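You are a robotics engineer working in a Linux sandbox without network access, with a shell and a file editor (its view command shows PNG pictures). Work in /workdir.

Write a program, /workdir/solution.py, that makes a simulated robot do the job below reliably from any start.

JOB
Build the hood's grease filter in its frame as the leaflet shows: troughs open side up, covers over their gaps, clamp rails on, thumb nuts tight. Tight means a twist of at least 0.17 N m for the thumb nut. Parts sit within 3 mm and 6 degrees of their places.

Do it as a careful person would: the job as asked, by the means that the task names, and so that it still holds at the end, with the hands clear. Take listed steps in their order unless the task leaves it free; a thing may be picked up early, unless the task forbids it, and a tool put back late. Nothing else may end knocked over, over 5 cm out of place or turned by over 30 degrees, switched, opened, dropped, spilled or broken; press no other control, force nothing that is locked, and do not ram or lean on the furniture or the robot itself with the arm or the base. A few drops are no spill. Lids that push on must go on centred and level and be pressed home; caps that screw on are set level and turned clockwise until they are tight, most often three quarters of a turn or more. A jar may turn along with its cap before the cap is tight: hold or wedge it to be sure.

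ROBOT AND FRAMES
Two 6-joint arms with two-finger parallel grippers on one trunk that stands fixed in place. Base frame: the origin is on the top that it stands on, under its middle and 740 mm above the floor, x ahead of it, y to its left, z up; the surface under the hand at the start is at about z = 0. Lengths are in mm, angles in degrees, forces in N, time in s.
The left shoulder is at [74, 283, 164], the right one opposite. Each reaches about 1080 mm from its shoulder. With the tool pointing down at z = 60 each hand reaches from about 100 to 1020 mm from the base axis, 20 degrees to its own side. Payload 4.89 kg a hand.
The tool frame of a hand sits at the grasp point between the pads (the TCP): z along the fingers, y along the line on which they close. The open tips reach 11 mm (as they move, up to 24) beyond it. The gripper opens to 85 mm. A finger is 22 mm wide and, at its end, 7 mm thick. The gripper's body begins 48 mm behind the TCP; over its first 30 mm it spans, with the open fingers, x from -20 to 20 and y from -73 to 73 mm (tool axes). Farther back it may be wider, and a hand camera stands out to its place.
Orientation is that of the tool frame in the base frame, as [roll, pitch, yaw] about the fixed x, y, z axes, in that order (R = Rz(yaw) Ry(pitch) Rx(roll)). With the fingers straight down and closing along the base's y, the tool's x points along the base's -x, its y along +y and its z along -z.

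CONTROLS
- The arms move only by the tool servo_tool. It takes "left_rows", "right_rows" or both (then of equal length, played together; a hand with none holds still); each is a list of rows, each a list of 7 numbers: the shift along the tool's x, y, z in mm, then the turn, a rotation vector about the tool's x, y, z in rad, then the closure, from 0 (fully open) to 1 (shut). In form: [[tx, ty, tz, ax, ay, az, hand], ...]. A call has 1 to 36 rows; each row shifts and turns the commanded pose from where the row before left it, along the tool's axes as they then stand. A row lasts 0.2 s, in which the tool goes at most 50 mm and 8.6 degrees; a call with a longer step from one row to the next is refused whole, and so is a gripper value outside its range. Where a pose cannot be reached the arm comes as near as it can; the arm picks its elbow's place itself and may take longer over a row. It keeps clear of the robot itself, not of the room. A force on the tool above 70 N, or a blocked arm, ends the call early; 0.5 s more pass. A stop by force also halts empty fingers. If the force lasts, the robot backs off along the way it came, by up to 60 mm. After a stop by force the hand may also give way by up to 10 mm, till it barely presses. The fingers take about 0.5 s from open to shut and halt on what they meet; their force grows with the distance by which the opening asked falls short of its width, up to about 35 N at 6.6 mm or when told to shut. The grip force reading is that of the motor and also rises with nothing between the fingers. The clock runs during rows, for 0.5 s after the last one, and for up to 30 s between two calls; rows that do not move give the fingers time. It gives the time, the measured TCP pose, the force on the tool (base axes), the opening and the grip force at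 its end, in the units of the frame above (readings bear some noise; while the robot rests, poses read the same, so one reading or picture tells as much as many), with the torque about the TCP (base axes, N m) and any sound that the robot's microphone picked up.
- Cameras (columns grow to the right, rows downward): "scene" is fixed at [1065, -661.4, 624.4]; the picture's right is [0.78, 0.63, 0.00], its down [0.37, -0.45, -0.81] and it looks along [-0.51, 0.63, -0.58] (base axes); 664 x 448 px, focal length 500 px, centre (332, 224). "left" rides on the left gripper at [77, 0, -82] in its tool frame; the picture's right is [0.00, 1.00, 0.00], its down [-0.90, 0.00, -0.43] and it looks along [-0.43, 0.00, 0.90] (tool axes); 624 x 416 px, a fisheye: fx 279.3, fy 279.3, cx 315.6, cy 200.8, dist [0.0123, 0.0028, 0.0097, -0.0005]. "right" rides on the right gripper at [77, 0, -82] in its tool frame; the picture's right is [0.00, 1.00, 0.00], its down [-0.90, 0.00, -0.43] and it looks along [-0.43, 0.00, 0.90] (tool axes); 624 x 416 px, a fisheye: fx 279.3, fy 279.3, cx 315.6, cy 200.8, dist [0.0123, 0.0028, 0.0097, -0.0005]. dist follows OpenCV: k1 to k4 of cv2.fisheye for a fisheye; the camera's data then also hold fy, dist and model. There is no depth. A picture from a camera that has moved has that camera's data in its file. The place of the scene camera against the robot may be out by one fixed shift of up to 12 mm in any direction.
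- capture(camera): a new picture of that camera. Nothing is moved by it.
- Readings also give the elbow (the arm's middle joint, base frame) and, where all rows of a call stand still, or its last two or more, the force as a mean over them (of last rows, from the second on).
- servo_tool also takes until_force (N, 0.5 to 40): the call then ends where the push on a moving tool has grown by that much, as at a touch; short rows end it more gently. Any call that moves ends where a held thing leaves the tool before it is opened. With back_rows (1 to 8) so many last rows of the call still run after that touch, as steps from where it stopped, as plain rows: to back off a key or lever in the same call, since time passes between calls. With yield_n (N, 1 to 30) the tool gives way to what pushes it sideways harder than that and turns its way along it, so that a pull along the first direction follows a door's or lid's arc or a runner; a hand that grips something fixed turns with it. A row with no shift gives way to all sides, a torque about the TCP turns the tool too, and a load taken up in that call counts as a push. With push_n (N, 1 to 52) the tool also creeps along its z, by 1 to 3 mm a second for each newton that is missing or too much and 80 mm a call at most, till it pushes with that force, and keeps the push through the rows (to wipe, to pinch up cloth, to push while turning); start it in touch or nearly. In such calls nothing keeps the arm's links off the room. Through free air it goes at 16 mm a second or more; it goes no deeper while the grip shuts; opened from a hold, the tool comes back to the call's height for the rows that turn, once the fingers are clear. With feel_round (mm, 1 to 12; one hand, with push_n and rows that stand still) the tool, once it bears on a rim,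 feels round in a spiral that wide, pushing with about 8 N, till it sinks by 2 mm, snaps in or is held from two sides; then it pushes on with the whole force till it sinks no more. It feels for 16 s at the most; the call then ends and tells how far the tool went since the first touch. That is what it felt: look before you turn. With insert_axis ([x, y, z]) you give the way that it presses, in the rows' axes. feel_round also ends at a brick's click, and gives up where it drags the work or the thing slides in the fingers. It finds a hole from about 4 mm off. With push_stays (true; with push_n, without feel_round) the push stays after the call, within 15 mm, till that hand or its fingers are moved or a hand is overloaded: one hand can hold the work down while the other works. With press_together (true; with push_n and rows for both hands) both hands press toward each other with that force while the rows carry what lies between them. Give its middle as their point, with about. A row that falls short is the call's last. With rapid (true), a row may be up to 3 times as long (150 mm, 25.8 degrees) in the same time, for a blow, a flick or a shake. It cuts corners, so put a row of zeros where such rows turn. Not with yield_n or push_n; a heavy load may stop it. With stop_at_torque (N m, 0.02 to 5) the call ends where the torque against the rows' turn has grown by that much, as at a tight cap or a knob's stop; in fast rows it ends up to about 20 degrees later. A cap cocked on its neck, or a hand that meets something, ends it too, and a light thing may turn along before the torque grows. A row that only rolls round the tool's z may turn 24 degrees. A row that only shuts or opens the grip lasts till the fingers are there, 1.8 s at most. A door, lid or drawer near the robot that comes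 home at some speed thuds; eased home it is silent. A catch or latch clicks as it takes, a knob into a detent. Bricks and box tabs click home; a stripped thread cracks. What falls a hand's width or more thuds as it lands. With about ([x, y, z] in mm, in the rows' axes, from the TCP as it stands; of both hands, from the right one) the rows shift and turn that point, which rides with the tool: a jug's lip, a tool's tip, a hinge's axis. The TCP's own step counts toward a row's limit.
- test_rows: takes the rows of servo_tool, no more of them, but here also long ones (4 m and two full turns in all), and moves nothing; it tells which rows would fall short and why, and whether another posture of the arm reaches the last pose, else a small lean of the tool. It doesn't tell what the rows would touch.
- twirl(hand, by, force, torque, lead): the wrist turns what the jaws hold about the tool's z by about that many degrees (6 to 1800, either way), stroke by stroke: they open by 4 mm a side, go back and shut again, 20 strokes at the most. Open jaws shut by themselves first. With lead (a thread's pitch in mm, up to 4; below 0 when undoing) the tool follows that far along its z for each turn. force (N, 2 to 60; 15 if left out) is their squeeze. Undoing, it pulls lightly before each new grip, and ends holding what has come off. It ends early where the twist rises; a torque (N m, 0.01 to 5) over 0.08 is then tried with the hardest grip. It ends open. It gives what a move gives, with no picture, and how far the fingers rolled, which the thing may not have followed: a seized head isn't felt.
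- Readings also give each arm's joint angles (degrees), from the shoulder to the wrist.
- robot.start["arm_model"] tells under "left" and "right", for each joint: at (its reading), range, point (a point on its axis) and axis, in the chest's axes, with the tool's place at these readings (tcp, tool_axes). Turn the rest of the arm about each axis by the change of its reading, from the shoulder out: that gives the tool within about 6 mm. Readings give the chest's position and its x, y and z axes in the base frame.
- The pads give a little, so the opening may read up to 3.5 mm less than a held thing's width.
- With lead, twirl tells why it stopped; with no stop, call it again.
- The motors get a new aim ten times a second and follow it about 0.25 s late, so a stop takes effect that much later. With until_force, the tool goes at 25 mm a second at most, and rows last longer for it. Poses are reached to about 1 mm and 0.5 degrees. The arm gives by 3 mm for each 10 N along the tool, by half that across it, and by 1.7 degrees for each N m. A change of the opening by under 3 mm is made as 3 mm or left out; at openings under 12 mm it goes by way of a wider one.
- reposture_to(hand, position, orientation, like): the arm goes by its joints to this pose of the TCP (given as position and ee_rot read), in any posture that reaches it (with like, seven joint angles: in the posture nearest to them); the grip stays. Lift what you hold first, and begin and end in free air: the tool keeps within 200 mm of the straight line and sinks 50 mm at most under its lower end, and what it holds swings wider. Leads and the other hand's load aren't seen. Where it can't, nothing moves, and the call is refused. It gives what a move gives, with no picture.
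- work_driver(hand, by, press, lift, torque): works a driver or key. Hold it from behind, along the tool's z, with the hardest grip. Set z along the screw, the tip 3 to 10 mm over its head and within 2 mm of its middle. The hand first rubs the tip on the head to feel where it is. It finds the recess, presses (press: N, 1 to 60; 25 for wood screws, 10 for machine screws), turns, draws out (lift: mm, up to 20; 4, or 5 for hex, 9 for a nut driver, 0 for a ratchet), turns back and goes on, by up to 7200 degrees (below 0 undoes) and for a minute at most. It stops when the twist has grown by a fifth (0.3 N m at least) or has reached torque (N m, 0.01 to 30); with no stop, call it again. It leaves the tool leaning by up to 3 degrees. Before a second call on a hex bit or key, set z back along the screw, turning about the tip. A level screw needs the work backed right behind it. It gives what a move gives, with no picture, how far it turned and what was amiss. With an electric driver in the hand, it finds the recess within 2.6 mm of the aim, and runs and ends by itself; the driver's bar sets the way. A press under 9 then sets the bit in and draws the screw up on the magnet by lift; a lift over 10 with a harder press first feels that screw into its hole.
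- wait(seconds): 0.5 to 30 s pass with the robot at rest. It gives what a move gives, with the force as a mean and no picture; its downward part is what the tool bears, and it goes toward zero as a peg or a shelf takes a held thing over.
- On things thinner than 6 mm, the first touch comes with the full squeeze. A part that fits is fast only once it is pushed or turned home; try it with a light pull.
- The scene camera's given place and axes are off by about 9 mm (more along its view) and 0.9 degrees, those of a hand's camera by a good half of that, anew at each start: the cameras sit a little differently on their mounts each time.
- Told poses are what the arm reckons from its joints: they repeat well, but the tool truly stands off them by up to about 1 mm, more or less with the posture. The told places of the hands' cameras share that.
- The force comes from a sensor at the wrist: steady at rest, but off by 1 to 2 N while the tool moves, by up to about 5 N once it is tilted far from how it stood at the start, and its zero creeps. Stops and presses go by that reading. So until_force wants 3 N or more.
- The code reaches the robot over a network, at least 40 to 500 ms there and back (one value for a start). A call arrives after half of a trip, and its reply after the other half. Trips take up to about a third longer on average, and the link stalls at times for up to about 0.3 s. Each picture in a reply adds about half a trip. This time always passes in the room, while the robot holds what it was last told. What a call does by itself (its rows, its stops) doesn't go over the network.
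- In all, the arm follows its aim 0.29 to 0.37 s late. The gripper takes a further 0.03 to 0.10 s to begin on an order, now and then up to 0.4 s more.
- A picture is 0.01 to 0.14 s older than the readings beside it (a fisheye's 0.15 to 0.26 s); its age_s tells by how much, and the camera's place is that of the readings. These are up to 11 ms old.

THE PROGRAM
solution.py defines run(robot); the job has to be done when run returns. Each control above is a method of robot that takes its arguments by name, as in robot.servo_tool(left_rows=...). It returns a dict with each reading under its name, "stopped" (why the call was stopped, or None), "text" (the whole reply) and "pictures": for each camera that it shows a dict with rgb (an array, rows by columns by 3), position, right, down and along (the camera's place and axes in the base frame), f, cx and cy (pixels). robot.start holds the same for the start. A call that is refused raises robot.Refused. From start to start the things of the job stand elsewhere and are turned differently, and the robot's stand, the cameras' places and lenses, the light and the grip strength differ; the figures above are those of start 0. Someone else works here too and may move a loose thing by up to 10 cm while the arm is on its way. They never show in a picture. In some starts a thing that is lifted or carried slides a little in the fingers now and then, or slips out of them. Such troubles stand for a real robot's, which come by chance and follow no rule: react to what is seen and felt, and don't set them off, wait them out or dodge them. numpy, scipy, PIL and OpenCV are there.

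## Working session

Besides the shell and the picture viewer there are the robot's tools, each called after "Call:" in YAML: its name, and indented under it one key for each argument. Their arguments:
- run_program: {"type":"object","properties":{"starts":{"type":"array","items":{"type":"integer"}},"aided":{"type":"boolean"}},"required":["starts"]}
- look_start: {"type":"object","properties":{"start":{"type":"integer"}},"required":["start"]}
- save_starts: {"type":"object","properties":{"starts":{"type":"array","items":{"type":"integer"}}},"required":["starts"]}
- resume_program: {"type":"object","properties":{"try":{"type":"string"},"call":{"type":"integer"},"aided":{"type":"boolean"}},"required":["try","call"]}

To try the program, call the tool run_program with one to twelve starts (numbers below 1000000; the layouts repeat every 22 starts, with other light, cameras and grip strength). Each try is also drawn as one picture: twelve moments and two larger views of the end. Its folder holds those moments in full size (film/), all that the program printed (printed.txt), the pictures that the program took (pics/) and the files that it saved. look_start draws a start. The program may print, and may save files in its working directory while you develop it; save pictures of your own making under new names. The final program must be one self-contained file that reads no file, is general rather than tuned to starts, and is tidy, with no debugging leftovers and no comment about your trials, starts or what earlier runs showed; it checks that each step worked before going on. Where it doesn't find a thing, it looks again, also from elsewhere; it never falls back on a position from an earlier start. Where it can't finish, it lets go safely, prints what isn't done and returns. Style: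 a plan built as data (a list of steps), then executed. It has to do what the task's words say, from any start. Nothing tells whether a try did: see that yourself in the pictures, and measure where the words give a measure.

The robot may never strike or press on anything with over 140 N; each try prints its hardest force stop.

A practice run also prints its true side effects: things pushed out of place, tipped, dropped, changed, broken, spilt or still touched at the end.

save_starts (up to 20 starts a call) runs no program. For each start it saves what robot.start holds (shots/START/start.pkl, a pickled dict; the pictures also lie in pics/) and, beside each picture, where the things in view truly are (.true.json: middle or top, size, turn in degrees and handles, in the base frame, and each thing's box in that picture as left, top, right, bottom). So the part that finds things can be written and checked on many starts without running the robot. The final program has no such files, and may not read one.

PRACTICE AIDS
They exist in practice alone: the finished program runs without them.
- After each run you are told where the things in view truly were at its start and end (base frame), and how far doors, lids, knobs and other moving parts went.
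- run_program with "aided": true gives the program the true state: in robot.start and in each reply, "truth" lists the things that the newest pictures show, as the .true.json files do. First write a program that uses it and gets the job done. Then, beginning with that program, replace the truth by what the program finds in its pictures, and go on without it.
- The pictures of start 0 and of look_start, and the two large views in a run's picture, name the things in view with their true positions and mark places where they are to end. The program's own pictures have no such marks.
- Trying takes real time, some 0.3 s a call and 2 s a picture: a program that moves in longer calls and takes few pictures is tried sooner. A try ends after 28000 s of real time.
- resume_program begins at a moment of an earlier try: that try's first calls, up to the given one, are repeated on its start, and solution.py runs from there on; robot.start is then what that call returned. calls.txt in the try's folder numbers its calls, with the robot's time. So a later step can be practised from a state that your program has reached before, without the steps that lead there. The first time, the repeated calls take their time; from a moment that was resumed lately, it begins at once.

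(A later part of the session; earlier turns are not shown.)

View /workdir/view/a.png

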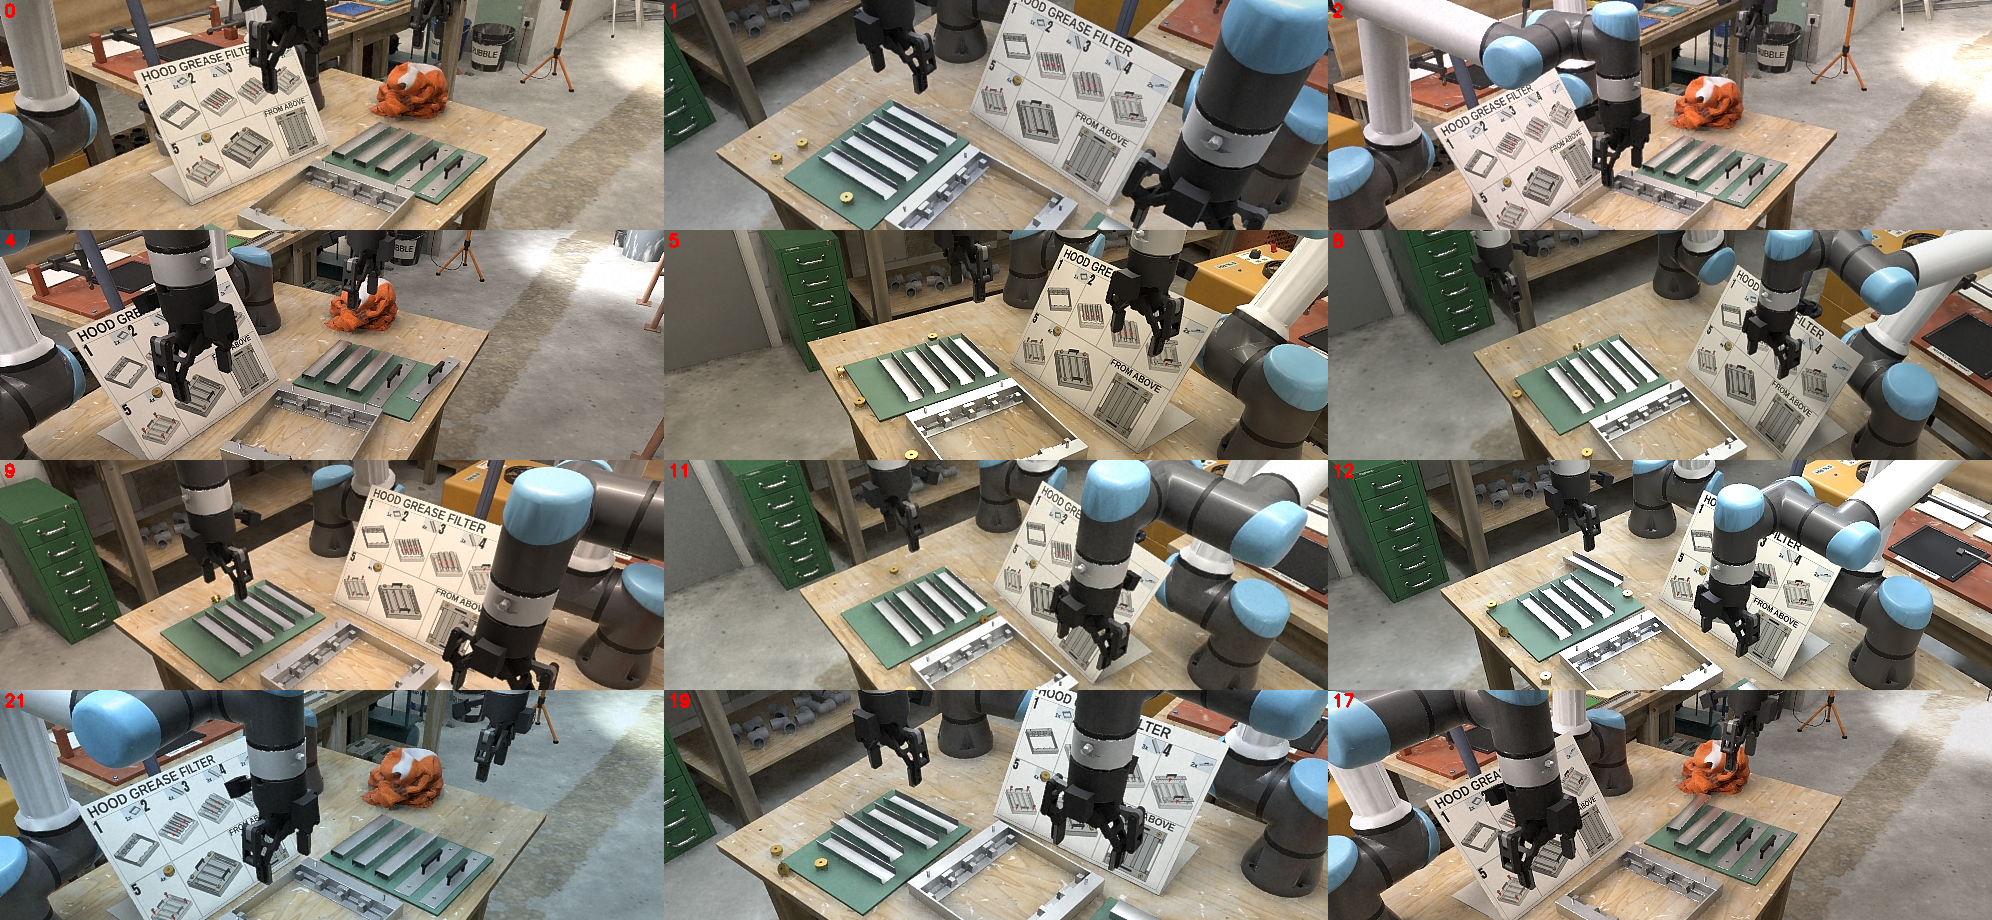

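```bash
cd /workdir && ls && ls src runs && cat src/a_geometry.py && cat src/b_vision.py
```

```text
Dframe.pkl
M.pkl
__pycache__
ba.py
ba2.py
base.py
cam.py
dev.py
dump.py
ex1.py
ex2.py
ex3.py
ex4.py
ex5.py
ex6.py
exA.py
fit0.py
fitframe.py
fitparts.py
geo.py
kin.py
lay.py
lg.sh
mk.sh
mont.py
mounts.pkl
pics
poses.pkl
runs
shots
solution.py
src
start0
t.py
t1.py
t2.py
t3.py
t4.py
view
x_curve.py
runs:
002_start1
003_start0
005_start0
006_start0
007_start14
007_start18
007_start6
007_start9
008_start0
008_start10
008_start11
008_start12
008_start15
008_start3
008_start5
008_start8
009_start0
009_start22
009_start44
009_start66
010_start0
010_start22
010_start44
010_start66
011_start88
011_start91
011_start94
011_start97

src:
a_geometry.py
b_vision.py
c_arm.py
d_job.py
dev_tail.txt
"""Builds the hood's grease filter: four troughs, three covers, two clamp rails, four thumb nuts.

Things are found by fitting edge models to the hand cameras' pictures.
Poses are 4 x 4 matrices in the base frame; lengths are in mm and angles in degrees.
"""
import copy
from dataclasses import dataclass
from functools import cached_property

import cv2
import numpy as np
from numpy.linalg import inv, norm
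from scipy.optimize import least_squares
from scipy.spatial import ConvexHull
from scipy.spatial.transform import Rotation


# ---------------------------------------------------------------- poses

def shift(x=0.0, y=0.0, z=0.0):
    pose = np.eye(4)
    pose[:3, 3] = x, y, z
    return pose


def turn(x=0.0, y=0.0, z=0.0):
    """The rotation with this rotation vector."""
    pose = np.eye(4)
    pose[:3, :3] = cv2.Rodrigues(np.radians([x, y, z], dtype=float))[0]
    return pose


def nudge(six):
    return shift(*six[:3]) @ turn(*six[3:6])


def apply(pose, points):
    return np.asarray(points, float) @ pose[:3, :3].T + pose[:3, 3]


def rotation_vector(pose):
    return Rotation.from_matrix(pose[:3, :3]).as_rotvec(degrees=True)


def heading(vector):
    return np.degrees(np.arctan2(vector[1], vector[0]))


def tilt(pose):
    return np.degrees(np.arccos(np.clip(pose[2, 2], -1, 1)))


def levelled(pose):
    return shift(*pose[:3, 3]) @ turn(z=heading(pose[:3, 0]))


def gap(a, b):
    return norm(a[:3, 3] - b[:3, 3])


def wrapped(angle):
    return (angle + 180) % 360 - 180


DOWN = turn(y=180)


def tool_at(position, yaw=0.0, swing=(0.0, 0.0, 0.0)):
    """A tool pose that points down but for its swing; at yaw 0 the camera is on the robot's side."""
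    return shift(*position) @ turn(*swing) @ turn(z=yaw) @ DOWN


def yaw_and_swing(tool):
    axis = np.cross([0, 0, -1], tool[:3, 2])
    swing = axis * (180 - tilt(tool)) / (norm(axis) + 1e-9)
    return heading((turn(*-swing) @ tool @ DOWN)[:3, 0]), swing


# ---------------------------------------------------------------- models of the things

def prism(profile, x0, x1):
    return np.array([[x, y, z] for x in (x0, x1) for y, z in profile], float)


def box(x0, x1, y0, y1, z0, z1):
    return prism([(y0, z0), (y1, z0), (y1, z1), (y0, z1)], x0, x1)


def ring(x, y, radius, z, count):
    """Points on a level circle, and its tangents there."""
    angle = np.arange(count) * 2 * np.pi / count
    out = np.c_[np.cos(angle), np.sin(angle), np.zeros(count)]
    return out * radius + [x, y, z], np.cross([0, 0, 1], out)


def halfway(corners):
    """The corners of a solid and the points halfway between any two of them."""
    return (corners[:, None] + corners[None]).reshape(-1, 3) / 2


def line(a, b, spacing):
    """Points along a straight edge, and its tangents there."""
    a, b = np.asarray(a, float), np.asarray(b, float)
    count = max(1, round(norm(b - a) / spacing))
    return a + np.outer((np.arange(count) + 0.5) / count, b - a), np.tile((b - a) / norm(b - a), (count, 1))


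def rectangle(half_x, half_y, z, end_z=None):
    end_z = z if end_z is None else end_z
    return ([((-half_x, s * half_y), (half_x, s * half_y), z) for s in (1, -1)]
            + [((s * half_x, -half_y), (s * half_x, half_y), end_z) for s in (1, -1)])


class Shape:
    """A union of prisms and upright rods (x, y, radius, bottom, top), with holes (x, y, radius, height).

    outline holds the sides by which it is searched from above, steel and black some points of these
    colours; faint picks the edges that hardly show, and blur is the doubt in per cent about how wide
    it looks.
    """

    def __init__(self, name, prisms=(), rods=(), holes=(), outline=(), steel=(), black=(), faint=None,
                 blur=0.01, spacing=4.0):
        self.name, self.rods, self.outline = name, rods, outline
        self.steel, self.black, self.blur = steel, black, blur
        solids = list(prisms) + [np.vstack([ring(x, y, r, z, 12)[0] for z in ends]) for x, y, r, *ends in rods]
        self.corners = np.vstack(solids)
        self.middle = (self.corners.min(0) + self.corners.max(0)) / 2
        self.solids = [np.unique(ConvexHull(solid).equations.round(5), axis=0) for solid in solids]
        edges = []
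        for corners in prisms:
            n = len(corners) // 2
            for i in range(n):
                j = (i + 1) % n
                edges += [line(corners[i], corners[j], spacing / 2), line(corners[n + i], corners[n + j], spacing / 2),
                          line(corners[i], corners[n + i], spacing)]
        edges = [self._creases(*edge) for edge in edges]
        edges += [ring(x, y, r, z, max(12, round(3 * r))) for x, y, r, *ends in rods for z in ends]
        edges += [ring(x, y, r, z, 16) for x, y, r, z in holes]
        self.points, self.tangents = (np.vstack(part) for part in zip(*edges))
        if faint:
            keep = ~faint(*self.points.T, self.tangents[:, 0] != 0)
            self.points, self.tangents = self.points[keep], self.tangents[keep]

    def _creases(self, points, tangents):
        """Drops the points of an edge that lie inside the union or on one of its flat faces."""
        a = np.cross(tangents[0], [0, 0, 1] if abs(tangents[0, 2]) < 0.9 else [1, 0, 0])
        a /= norm(a)
        b = np.cross(tangents[0], a)
        inside = sum(self.distance(points + 0.4 * (a * np.cos(t) + b * np.sin(t))) < 0
                     for t in np.radians(np.arange(22.5, 360, 45)))
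        keep = (inside != 4) & (inside != 8)
        return points[keep], tangents[keep]

    def holding(self, shape, pose):
        """This shape with another lying in it, which hides some of its edges; a rail shows its own instead."""
        loaded = copy.copy(self)
        loaded.solids = self.solids + [faces @ inv(pose) for faces in shape.solids]
        if shape is RAIL:
            loaded.points = np.vstack([self.points, apply(pose, shape.points)])
            loaded.tangents = np.vstack([self.tangents, shape.tangents @ pose[:3, :3].T])
        return loaded

    def distance(self, points):
        """About how far the points are outside (below 0: inside)."""
        return np.min([(points @ faces[:, :3].T + faces[:, 3]).max(1) for faces in self.solids], axis=0)

    def hides(self, points, eye):
        hidden = np.zeros(len(points), bool)
        for faces in self.solids:
            start = points @ faces[:, :3].T + faces[:, 3] + 0.15
            rate = (faces[:, :3] @ eye + faces[:, 3] + 0.15) - start
            with np.errstate(divide="ignore", invalid="ignore"):
                cross = -start / rate
            hidden |= np.where(rate < 0, cross, 0).max(1).clip(0) < np.where(rate >= 0, cross, 1).min(1).clip(None, 1)
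        return hidden

    def edges(self, eye):
        """Points and tangents of the edges, with the flanks of the rods as the eye sees them."""
        edges = [(self.points, self.tangents)]
        for x, y, radius, bottom, top in self.rods:
            away = np.hypot(eye[0] - x, eye[1] - y)
            if away > 2 * radius:
                for side in (1, -1):
                    angle = np.arctan2(eye[1] - y, eye[0] - x) + side * np.arccos(radius / away)
                    at = x + radius * np.cos(angle), y + radius * np.sin(angle)
                    edges.append(line((*at, bottom), (*at, top), 2.0))
        return (np.vstack(part) for part in zip(*edges))


def frame_prisms():
    def wedge(y, half, top_half, bottom, knee, top):
        return [(y - half, bottom), (y + half, bottom), (y + half, knee),
                (y + top_half, top), (y - top_half, top), (y - half, knee)]

    half = [box(109.3, 140.7, -133.6, 133.6, 0, 32), box(-109.3, 109.3, 129.4, 133.6, 0, 32),
            box(80.4, 99.5, -129.4, 129.4, 0, 3), box(99.5, 109.3, -129.4, 129.4, 0, 10)]
    half += [prism(wedge(y, 9, 5, 3, 12, 19.7), 86.2, 99.5) for y in (-120, -60, 0, 60, 120)]
    half += [prism(wedge(y, 16, 12.7, 10, 25, 29), 99.5, 109.3) for y in (-60, 0, 60)]
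    return half + [corners * [-1, -1, 1] for corners in half]


def patch(half_x, ys, z):
    return np.array([[x, y, z] for x in np.linspace(-half_x, half_x, 15) for y in ys])


BOARD = 8.0  # the height of the boards that the parts lie on
STUDS = [(x, y) for x in (121, -121) for y in (95, -95)]
FRAME = Shape("frame", frame_prisms(), rods=[(x, y, 3, 32, 48) for x, y in STUDS], spacing=6.0,
              outline=rectangle(140.7, 133, 32) + rectangle(109.3, 133, 32)[2:])
TROUGH = Shape("trough", [prism([(20 * s, 0), (20 * s, 18), (18.4 * s, 18), (17.1 * s, 3.5), (17.1 * s, 0)], -98, 98)
                          for s in (1, -1)] + [box(-98, 98, -17.1, 17.1, 0, 3.5)],
               outline=rectangle(98, 19.5, 18, 3.5), steel=patch(88, (-6, 0, 6), 3.5), blur=1.0,
               faint=lambda x, y, z, lengthwise: z < 3)
COVER = Shape("cover", [box(-108, 108, -19, 19, 0, 17.5)],
              outline=rectangle(108, 19, 17.5), steel=patch(100, (-12, 0, 12), 17.5), blur=5.0,
              faint=lambda x, y, z, lengthwise: z < 17.4)
RAIL = Shape("clamp rail", [box(-125, 125, -20, 20, 0, 2.5), box(-40, 40, -5.2, 5.2, 24.5, 34.5)],
             rods=[(x, 0, 3.5, 2.5, 24.5) for x in (33, -33)], holes=[(x, 0, 4.5, 2.5) for x in (95, -95)],
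             outline=rectangle(125, 20, 2.5) + rectangle(40, 5.5, 32)[:2],
             steel=patch(118, (-12, 12), 2.5)[np.r_[:8, -8:0]], black=patch(32, (0,), 32),
             faint=lambda x, y, z, lengthwise: z < 1)
NUT = Shape("thumb nut", rods=[(0, 0, 7, 0, 6), (0, 0, 12.5, 6, 15)], holes=[(0, 0, 3.8, 0), (0, 0, 3.1, 15)])
WHEEL = 10.5  # the middle of a nut's wheel above the end of its boss
STUD = Shape("stud", rods=[(0, 0, 3, 38, 48)], faint=lambda x, y, z, lengthwise: z < 40)
LEAFLET = Shape("leaflet", [prism([(0, 0), (153, 265), (154, 264.5), (1, -0.5)], -210, 210)], spacing=12.0)


@dataclass(eq=False)
class Thing:
    shape: Shape
    pose: np.ndarray
    sure: float = 1.0

    @property
    def middle(self):
        return apply(self.pose, self.shape.middle)

    @property
    def corners(self):
        return apply(self.pose, self.shape.corners)

    def distance(self, points):
        return self.shape.distance(apply(inv(self.pose), points))


def overlap(a, b):
    """Whether the middle of either thing lies over the other, seen from above."""
    return any((abs(apply(inv(levelled(one.pose)), other.middle))[:2] < one.shape.corners.max(0)[:2] - 2).all()
               for one, other in ((a, b), (b, a)))


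def fingertip(width):
    """How far the fingers reach beyond the TCP at this opening."""
    return np.interp(width, [13, 26, 43, 60, 85], [24, 23.7, 22, 18.9, 10.9])


def hand_boxes(width):
    """Boxes round the fingers and the gripper's body, in the tool frame."""
    tip, inner = fingertip(width), width / 2
    finger = [box(-11, 11, inner, inner + 7.5, tip - 42, tip), box(-8, 8, inner + 1, inner + 14, tip - 45, tip - 18),
              box(-14, 14, inner + 2, inner + 24, -70, tip - 44), box(-14, 14, inner + 10, 73, -70, tip - 62)]
    return finger + [corners * [1, -1, 1] for corners in finger] + [box(-20, 20, -73, 73, -80, -62)]


# ---------------------------------------------------------------- vision

def edge_directions(image, clear):
    """The edges of an image: the direction of each as a doubled angle from the columns, with a length up to 1."""
    dx, dy = (cv2.Sobel(image, -1, *order, scale=1 / 8) for order in ((0, 1), (1, 0)))
    xx, yy, xy = (cv2.blur(np.einsum("ijk,ijk->ij", a, b), (3, 3)) for a, b in ((dx, dx), (dy, dy), (dx, dy)))
    weight = clear / (xx + yy + 40)
    return ((yy - xx) * weight).astype(np.float32), (-2 * xy * weight).astype(np.float32)


class View:
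    """A picture of a hand's fisheye camera. mount corrects the camera's told place."""

    def __init__(self, picture, mount, tool, width):
        self.image = cv2.GaussianBlur(np.asarray(picture["rgb"], np.float32), (0, 0), 0.6)
        self.focal = np.array([picture["f"], picture.get("fy", picture["f"])])
        self.centre = np.array([picture["cx"], picture["cy"]])
        self.lens = np.r_[np.asarray(picture["dist"])[::-1], 1.0]
        axes = np.array([picture["right"], picture["down"], picture["along"]], float).T
        self.told = shift(*picture["position"])
        self.told[:3, :3] = Rotation.from_matrix(axes).as_matrix()
        self.pose = self.told @ mount
        self.clear = np.zeros(self.image.shape[:2], np.uint8)
        cv2.circle(self.clear, self.centre.astype(int).tolist(), 305, 1, -1)
        for corners in hand_boxes(width):
            self.blank(apply(tool, corners))

    @cached_property
    def directions(self):
        return edge_directions(self.image, self.clear)

    def blank(self, corners):
        """Leaves out the pixels that a convex solid covers."""
        hull = cv2.convexHull(self.project(halfway(corners)).clip(-2000, 2000).astype(np.int32))
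        cv2.fillConvexPoly(self.clear, hull, 0)
        cv2.polylines(self.clear, [hull], True, 0, 5)
        vars(self).pop("directions", None)

    def pixels(self, local):
        """Where points given in the camera's own frame show."""
        off = np.hypot(local[..., 0], local[..., 1]) + 1e-9
        angle = np.arctan2(off, local[..., 2])
        return local[..., :2] * (angle * np.polyval(self.lens, angle ** 2) / off)[..., None] * self.focal + self.centre

    def project(self, points):
        return self.pixels(apply(inv(self.pose), points))

    def sample(self, pixels):
        """The colours at these pixels, and whether each is in plain view."""
        grid = pixels.astype(np.float32).reshape(len(pixels), -1, 2)
        colours = cv2.remap(self.image, grid, None, cv2.INTER_LINEAR, borderMode=cv2.BORDER_REPLICATE)
        clear = cv2.remap(self.clear, grid, None, cv2.INTER_NEAREST)
        return colours.reshape(*pixels.shape[:-1], 3), clear.reshape(pixels.shape[:-1]) > 0

    def from_above(self, centre, z, half, scale):
        """The level square round centre at height z as a map: rows along x, columns along y."""
        steps = np.arange(-half, half, scale, dtype=np.float32)
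        x, y = np.meshgrid(steps + centre[0], steps + centre[1], indexing="ij")
        return self.sample(self.project(np.dstack([x, y, np.full_like(x, z)])))

    def visible(self, shape, local, others):
        """The edge points and tangents in view of a shape at the pose local in the camera's frame."""
< truncated lines 405-422 >
...grid = (pixels[:, None, None] + normal[:, None, None] * steps[:, None, None]
                + along[:, None, None] * np.array([-1.2, 0, 1.2])[:, None])
        colours, clear = self.sample(grid)
        profile = colours.mean(2)
        slope = norm(profile[:, 2:] - profile[:, :-2], axis=2) * clear[:, 1:-1, 1]
        before, here, after = slope[:, :-2], slope[:, 1:-1], slope[:, 2:]
        steps = steps[2:-2]
        peaks = np.where((here >= before) & (here >= after) & (here > 7), np.sqrt(here), 0)
        rows, best = np.arange(len(points)), (peaks * np.exp(-(steps / reach) ** 2)).argmax(1)
        before, here, after = before[rows, best], here[rows, best], after[rows, best]
        offset = steps[best] + (0.25 * (before - after) / (before - 2 * here + after - 1e-6)).clip(-0.3, 0.3)
        return pixels + normal * offset[:, None], normal, offset, peaks[rows, best] > 0


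@dataclass
class Fit:
    """How well a model agrees with the pictures: the share of its lengthwise and its other edges that show."""
    change: np.ndarray
    lengthwise: float = 0.0
    crosswise: float = 0.0
    share: float = 0.0
    pose: np.ndarray = None

    def holds(self, least=0.45):
        return self.share > least and min(self.lengthwise, self.crosswise) > 0.6 * least


def register(shape, views, locals_of, spread, reaches, others=()):
    """Finds the parameters for which the shape's edges fall on those in the views.

    locals_of gives the shape's pose in each camera's frame for some parameters; spread is how far
    each parameter is expected to be from zero, and reaches how far to look in each round, in pixels.
    """
    spread = np.asarray(spread, float)
    change = np.zeros(len(spread))
    for index, reach in enumerate(reaches):
        if index in (0, 2):
            edges = [view.visible(shape, local, others) for view, local in zip(views, locals_of(change))]
        used = [i for i, (points, _) in enumerate(edges) if len(points) > 8]
        if not used:
            return Fit(change)
        now = locals_of(change)
        matches = {i: views[i].match(*edges[i], now[i], reach) for i in used}
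        found = np.concatenate([matches[i][3] for i in used])

        def misses(parameters):
            then = locals_of(parameters)
            return np.concatenate([((views[i].pixels(apply(then[i], edges[i][0])) - matches[i][0]) * matches[i][1]).sum(1)
                                   for i in used])

        miss = misses(change)
        slopes = np.array([misses(change + step) - miss for step in np.eye(len(change)) * 0.01]).T / 0.01
        # The points of one edge err together, so each view counts as only so many measurements.
        weight = found * min(1.0, 80 * len(used) / len(found))
        step = np.zeros(len(change))
        for scale in (reach, reach / 2, reach / 3, reach / 4):
            weighted = slopes.T * weight / (1 + ((miss + slopes @ step) / scale) ** 2)
            step = np.linalg.solve(weighted @ slopes + np.diag(spread ** -2), -weighted @ miss - change / spread ** 2)
        change = change + step
    hit = found & (abs(miss + slopes @ step) < 0.8)
    lengthwise = abs(np.concatenate([edges[i][1][:, 0] for i in used])) > 0.9
    return Fit(change, hit[lengthwise].sum() / max(lengthwise.sum(), 4),
               hit[~lengthwise].sum() / max((~lengthwise).sum(), 8), hit.mean())


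def refine(shape, pose, views, spread, reaches=(6, 4, 3, 2, 1.5), others=()):
    """Fits a shape near a pose; spread is given along and about the shape's own axes."""
    pivot = shift(*shape.middle)
    before = [inv(view.pose) @ pose @ pivot for view in views]

    def locals_of(change):
        moved = nudge(change) @ np.diag([1, 1 + change[6] / 100, 1, 1]) @ shift(*-shape.middle)
        return [local @ moved for local in before]

    fit = register(shape, views, locals_of, [*spread, shape.blur], reaches, others)
    fit.pose = pose @ pivot @ nudge(fit.change) @ inv(pivot)
    return fit


def likeliest(shape, poses, views, count=1, others=()):
    """Those of some similar poses at which most of the shape's edges show."""
    poses, score = np.array(poses), 0.0
    for view in views:
        local = inv(view.pose) @ poses
        points, tangents = view.visible(shape, local[len(poses) // 2], others)
        every = max(1, len(points) // 150)
        points, tangents = points[::every], tangents[::every]
        if len(points):
            pixels, ahead = (view.pixels(p @ local[:, :3, :3].transpose(0, 2, 1) + local[:, None, :3, 3])
                             for p in (points, points + tangents))
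            doubled = 2 * np.arctan2(ahead[..., 0] - pixels[..., 0], ahead[..., 1] - pixels[..., 1])
            cos, sin = (cv2.remap(part, pixels.astype(np.float32), None, cv2.INTER_LINEAR) for part in view.directions)
            score = score + (cos * np.cos(doubled) + sin * np.sin(doubled)).sum(1)
    return poses[np.argsort(-score + np.zeros(len(poses)))[:count]]


def around(pose, xs=(0,), ys=(0,), zs=(0,), yaws=(0,)):
    """The pose shifted and turned along and about its own axes."""
    return [pose @ shift(x, y, z) @ turned for turned in (turn(z=yaw) for yaw in yaws) for z in zs for x in xs for y in ys]


def span(half, step):
    return np.arange(-half, half + step / 2, step)


def sweep(view, shape, centre, half, z, count, scale=2.0):
    """The level poses within half of centre at which the shape's outline best fits the view."""
    margin = int(max(np.hypot(*end) for *ends, _ in shape.outline for end in ends) / scale) + 2
    size = int(2 * half / scale)
    maps = {level: edge_directions(*view.from_above(centre, z + level, (size / 2 + margin) * scale, scale))
            for level in {side[2] for side in shape.outline}}
    sides = [(line((*a, 0), (*b, 0), np.clip(np.hypot(*np.subtract(b, a)) / 12, 8, None)), level)
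             for a, b, level in shape.outline]
    best, best_yaw = np.zeros((size, size), np.float32), np.zeros((size, size), np.float32)
    for yaw in np.arange(0, 180, 2.0):
        turned, scores = turn(z=yaw), []
        for (points, tangents), level in sides:
            doubled = np.radians(2 * (yaw + heading(tangents[0])))
            response = cv2.addWeighted(maps[level][0], np.cos(doubled), maps[level][1], np.sin(doubled), 0)
            cells = (apply(turned, points)[:, :2] / scale).round().astype(int) + margin
            scores.append(sum(response[i:i + size, j:j + size] for i, j in cells) / len(cells))
        score = (sum(scores) / len(scores) + np.minimum.reduce(scores)) / 2
        best_yaw[score > best] = yaw
        np.maximum(best, score, out=best)
    poses = []
    for _ in range(count):
        i, j = np.unravel_index(best.argmax(), best.shape)
        if best[i, j] < 0.25:
            break
        poses.append(shift(centre[0] + (i - size / 2) * scale, centre[1] + (j - size / 2) * scale, z)
                     @ turn(z=best_yaw[i, j]))
        cv2.circle(best, (int(j), int(i)), round(12 / scale), 0, -1)
    return poses


def best_fit(fits):
    return max(fits, key=lambda fit: fit.lengthwise + fit.crosswise, default=Fit(np.zeros(0)))


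def on_bench(pose):
    return shift(z=-pose[2, 3]) @ levelled(pose)


def find_frame(shape, view, centre, half, others=()):
    def fit(poses):
        return best_fit(refine(shape, pose, [view], [10, 10, 8, 1, 1, 3], others=others) for pose in poses)

    best = fit(sweep(view, shape, centre, half, 0, 5))
    if best.pose is None:
        return None
    # The seats repeat every 60 mm, so a fit may be one seat off.
    best = fit(around(best.pose, ys=(-60, 0, 60)))
    return on_bench(best.pose) if best.holds(0.5) else None


def calibrate(views, shape, frame):
    """Fits the camera's mount and the frame's place on the table to views from several sides."""
    def poses(change):
        return nudge(change[:6]), frame @ shift(*change[6:8]) @ turn(z=change[8])

    def locals_of(change):
        mount, pose = poses(change)
        return [inv(view.told @ mount) @ pose for view in views]

    corners, seen = shape.corners[:32], []
    for view in views:
        near = likeliest(shape, around(frame, span(24, 3), span(24, 3), span(12, 6)), [view], 4)
        best = best_fit(refine(shape, pose, [view], [8, 8, 8, 1, 1, 1.5]) for pose in near)
        if not best.holds(0.5):
            return None
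        seen.append(apply(inv(view.pose) @ best.pose, corners))
    spread = np.array([6, 6, 6, 0.7, 0.7, 0.7, 20, 20, 3])
    start = least_squares(lambda change: np.r_[np.ravel([apply(local, corners) for local in locals_of(change)])
                                               - np.ravel(seen), change / spread], np.zeros(9)).x
    fit = register(shape, views, lambda change: locals_of(start + change), spread / 2, (3, 2, 1.5, 1.5))
    return poses(start + fit.change) if fit.holds(0.55) else None


def find_leaflet(views):
    """The leaflet leans back behind the frame, with its face away from the robot."""
    pose = shift(280, 40) @ turn(z=90)
    for xs, ys, yaws in ((span(160, 8), span(60, 4), span(14, 2)), (span(8, 2), span(4, 1), span(2, 0.5))):
        pose = likeliest(LEAFLET, around(pose, xs, ys, yaws=yaws), views)[0]
    fit = refine(LEAFLET, pose, views, [5, 5, 1, 1, 1, 2], (4, 3, 2))
    return fit.pose if fit.holds(0.3) else None


def colours_agree(shape, pose, view):
    """Whether a bar at this pose would be steel and black where the picture is."""
    colours, clear = view.sample(view.project(apply(pose, shape.steel)))
    red, green, blue = np.log(colours[clear] + 8).T
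    steel = (red - green > -0.13) & (red - blue < 0.27)
    if not clear.any() or steel.mean() < 0.8:
        return False
    handle = view.sample(view.project(apply(pose, RAIL.black)))[0].max(1)
    return (np.median(handle) < min(95, 0.6 * np.median(colours.max(1)))) == bool(len(shape.black))


def rolled(shape, pose, rolls):
    return [pose @ shift(*shape.middle) @ turn(x=roll) @ shift(*-shape.middle) for roll in rolls]


def find_bars(shape, view, centre, half, z):
    """The troughs, covers or rails that may lie at about the height z."""
    things = []
    for pose in sweep(view, shape, centre, half, z, 16):
        if colours_agree(shape, pose, view):
            fit = refine(shape, pose, [view], [10, 5, 3, 1, 1, 3])
            if not fit.holds(0.65):
                fit = best_fit([fit] + [refine(shape, start, [view], [10, 5, 4, 3, 2, 3])
                                        for start in rolled(shape, pose, (-11, 11))])
            if fit.holds(0.4):
                things.append(Thing(shape, fit.pose, (fit.lengthwise + fit.crosswise) / 2))
    return things


def fit_bar(shape, pose, views, others=()):
    """Fits a trough, cover or rail from close by; it is taken as level unless a tilt fits clearly better."""
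    def fit(starts, spread):
        return best_fit(refine(shape, near, views, spread, others=others) for start in starts for near in likeliest(
            shape, around(start, span(12, 2), span(6, 1.5), span(4, 4), span(2, 1)), views, 2, others))

    level = fit([levelled(pose)], [5, 5, 4, 0.02, 0.02, 3])
    tilted = fit([pose] + rolled(shape, levelled(pose), (-11, 11)), [5, 5, 4, 3, 3, 3])
    return tilted if tilt(tilted.pose) > 2.5 and tilted.share > level.share + 0.08 else level


def green(colours):
    return colours[..., 1] > 1.12 * colours[..., 0] + 4


def free_board(view, centre, half=260, scale=4.0):
    """The middle of the widest bare stretch of green board, if there is room to turn a nut over."""
    image, clear = view.from_above(centre, BOARD, half, scale)
    room = cv2.distanceTransform(np.pad(green(image) & clear, 1).astype(np.uint8), cv2.DIST_L2, 5)[1:-1, 1:-1] * scale
    spot = np.array(np.unravel_index(room.argmax(), room.shape)) * scale - half + centre[:2]
    return np.r_[spot, BOARD] if room.max() > 50 else None


def find_nuts(view, centre, half, z=12.0, scale=1.5):
    """What may be nuts at about the height z: spots of their size that are yellower than their surroundings."""
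    image, clear = view.from_above(centre, z, half, scale)
    red, green, blue = np.log(image + 12).transpose(2, 0, 1)
    yellow = (green - blue + 0.5 * np.clip(green - 5.3, 0, None)) * (red - green < 0.5) * clear
    inner = cv2.GaussianBlur(yellow, (0, 0), 4 / scale)
    plain = cv2.morphologyEx(inner, cv2.MORPH_OPEN, cv2.getStructuringElement(cv2.MORPH_ELLIPSE, (27, 27)))
    score = cv2.GaussianBlur(inner - np.maximum(plain, np.percentile(inner[clear], 60) if clear.any() else 0),
                             (0, 0), 4 / scale)
    peaks = np.argwhere((score == cv2.dilate(score, np.ones((15, 15)))) & (score > 0.16))
    return [Thing(NUT, shift(*np.asarray(centre[:2]) + peak * scale - half, z - NUT.middle[2]),
                  min(1.0, 3 * score[tuple(peak)])) for peak in peaks]


def meeting(views, points):
    """Where the sight lines from the views through the points come closest, and how far off they stay."""
    eyes = [view.pose[:3, 3] for view in views]
    across = [np.eye(3) - np.outer(point - eye, point - eye) / norm(point - eye) ** 2 for point, eye in zip(points, eyes)]
    place = np.linalg.solve(sum(across), sum(a @ eye for a, eye in zip(across, eyes)))
    return place, max(norm(a @ (place - eye)) for a, eye in zip(across, eyes))


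def nut_at(wheel, lean=0.0, towards=0.0):
    """The pose of a nut from the middle of its wheel and the way its axis leans."""
    return shift(*wheel) @ turn(z=towards) @ turn(y=lean) @ shift(z=-WHEEL)


def hole_shows(pose, view):
    """How much darker than the face round it the nut's hole is, on the face turned to the camera."""
    eye = apply(inv(pose), view.pose[:3, 3])
    z, radius = (15, 8) if eye[2] > WHEEL else (0, 5.5)
    if abs(eye[2] - z) < 0.3 * norm(eye):
        return 0.3
    hole, face = (np.median(view.sample(view.project(apply(pose, ring(0, 0, r, z, 8)[0])))[0].sum(1)) for r in (1.2, radius))
    return min(0.5, 1 - hole / face)


def fit_nut(views, wheel, others=()):
    """The pose of a nut that lies any way up near the given place."""
    def merit(fit):
        sunk = max(0, -apply(fit.pose, NUT.corners)[:, 2].min() - 1.5)
        return fit.share + 0.6 * np.mean([hole_shows(fit.pose, view) for view in views]) - 0.08 * sunk

    ways = [(0, 0), (180, 0)] + [(lean, towards) for lean, step in ((20, 90), (52, 30), (90, 20), (125, 60))
                                 for towards in range(0, 360, step)]
    offsets = np.array(around(np.eye(4), span(3, 1.5), span(3, 1.5), span(6, 2)))
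    fits = [refine(NUT, likeliest(NUT, offsets @ nut_at(wheel, *way), views, 1, others)[0], views,
                   [2, 2, 2, 8, 8, 0.01], (3, 2), others) for way in ways]
    best = max((refine(NUT, fit.pose, views, [2, 2, 2, 8, 8, 0.01], (3, 2, 1.5), others)
                for fit in sorted(fits, key=merit)[-6:]), key=merit)
    return best if best.share > 0.4 and merit(best) > 0.6 else None
```

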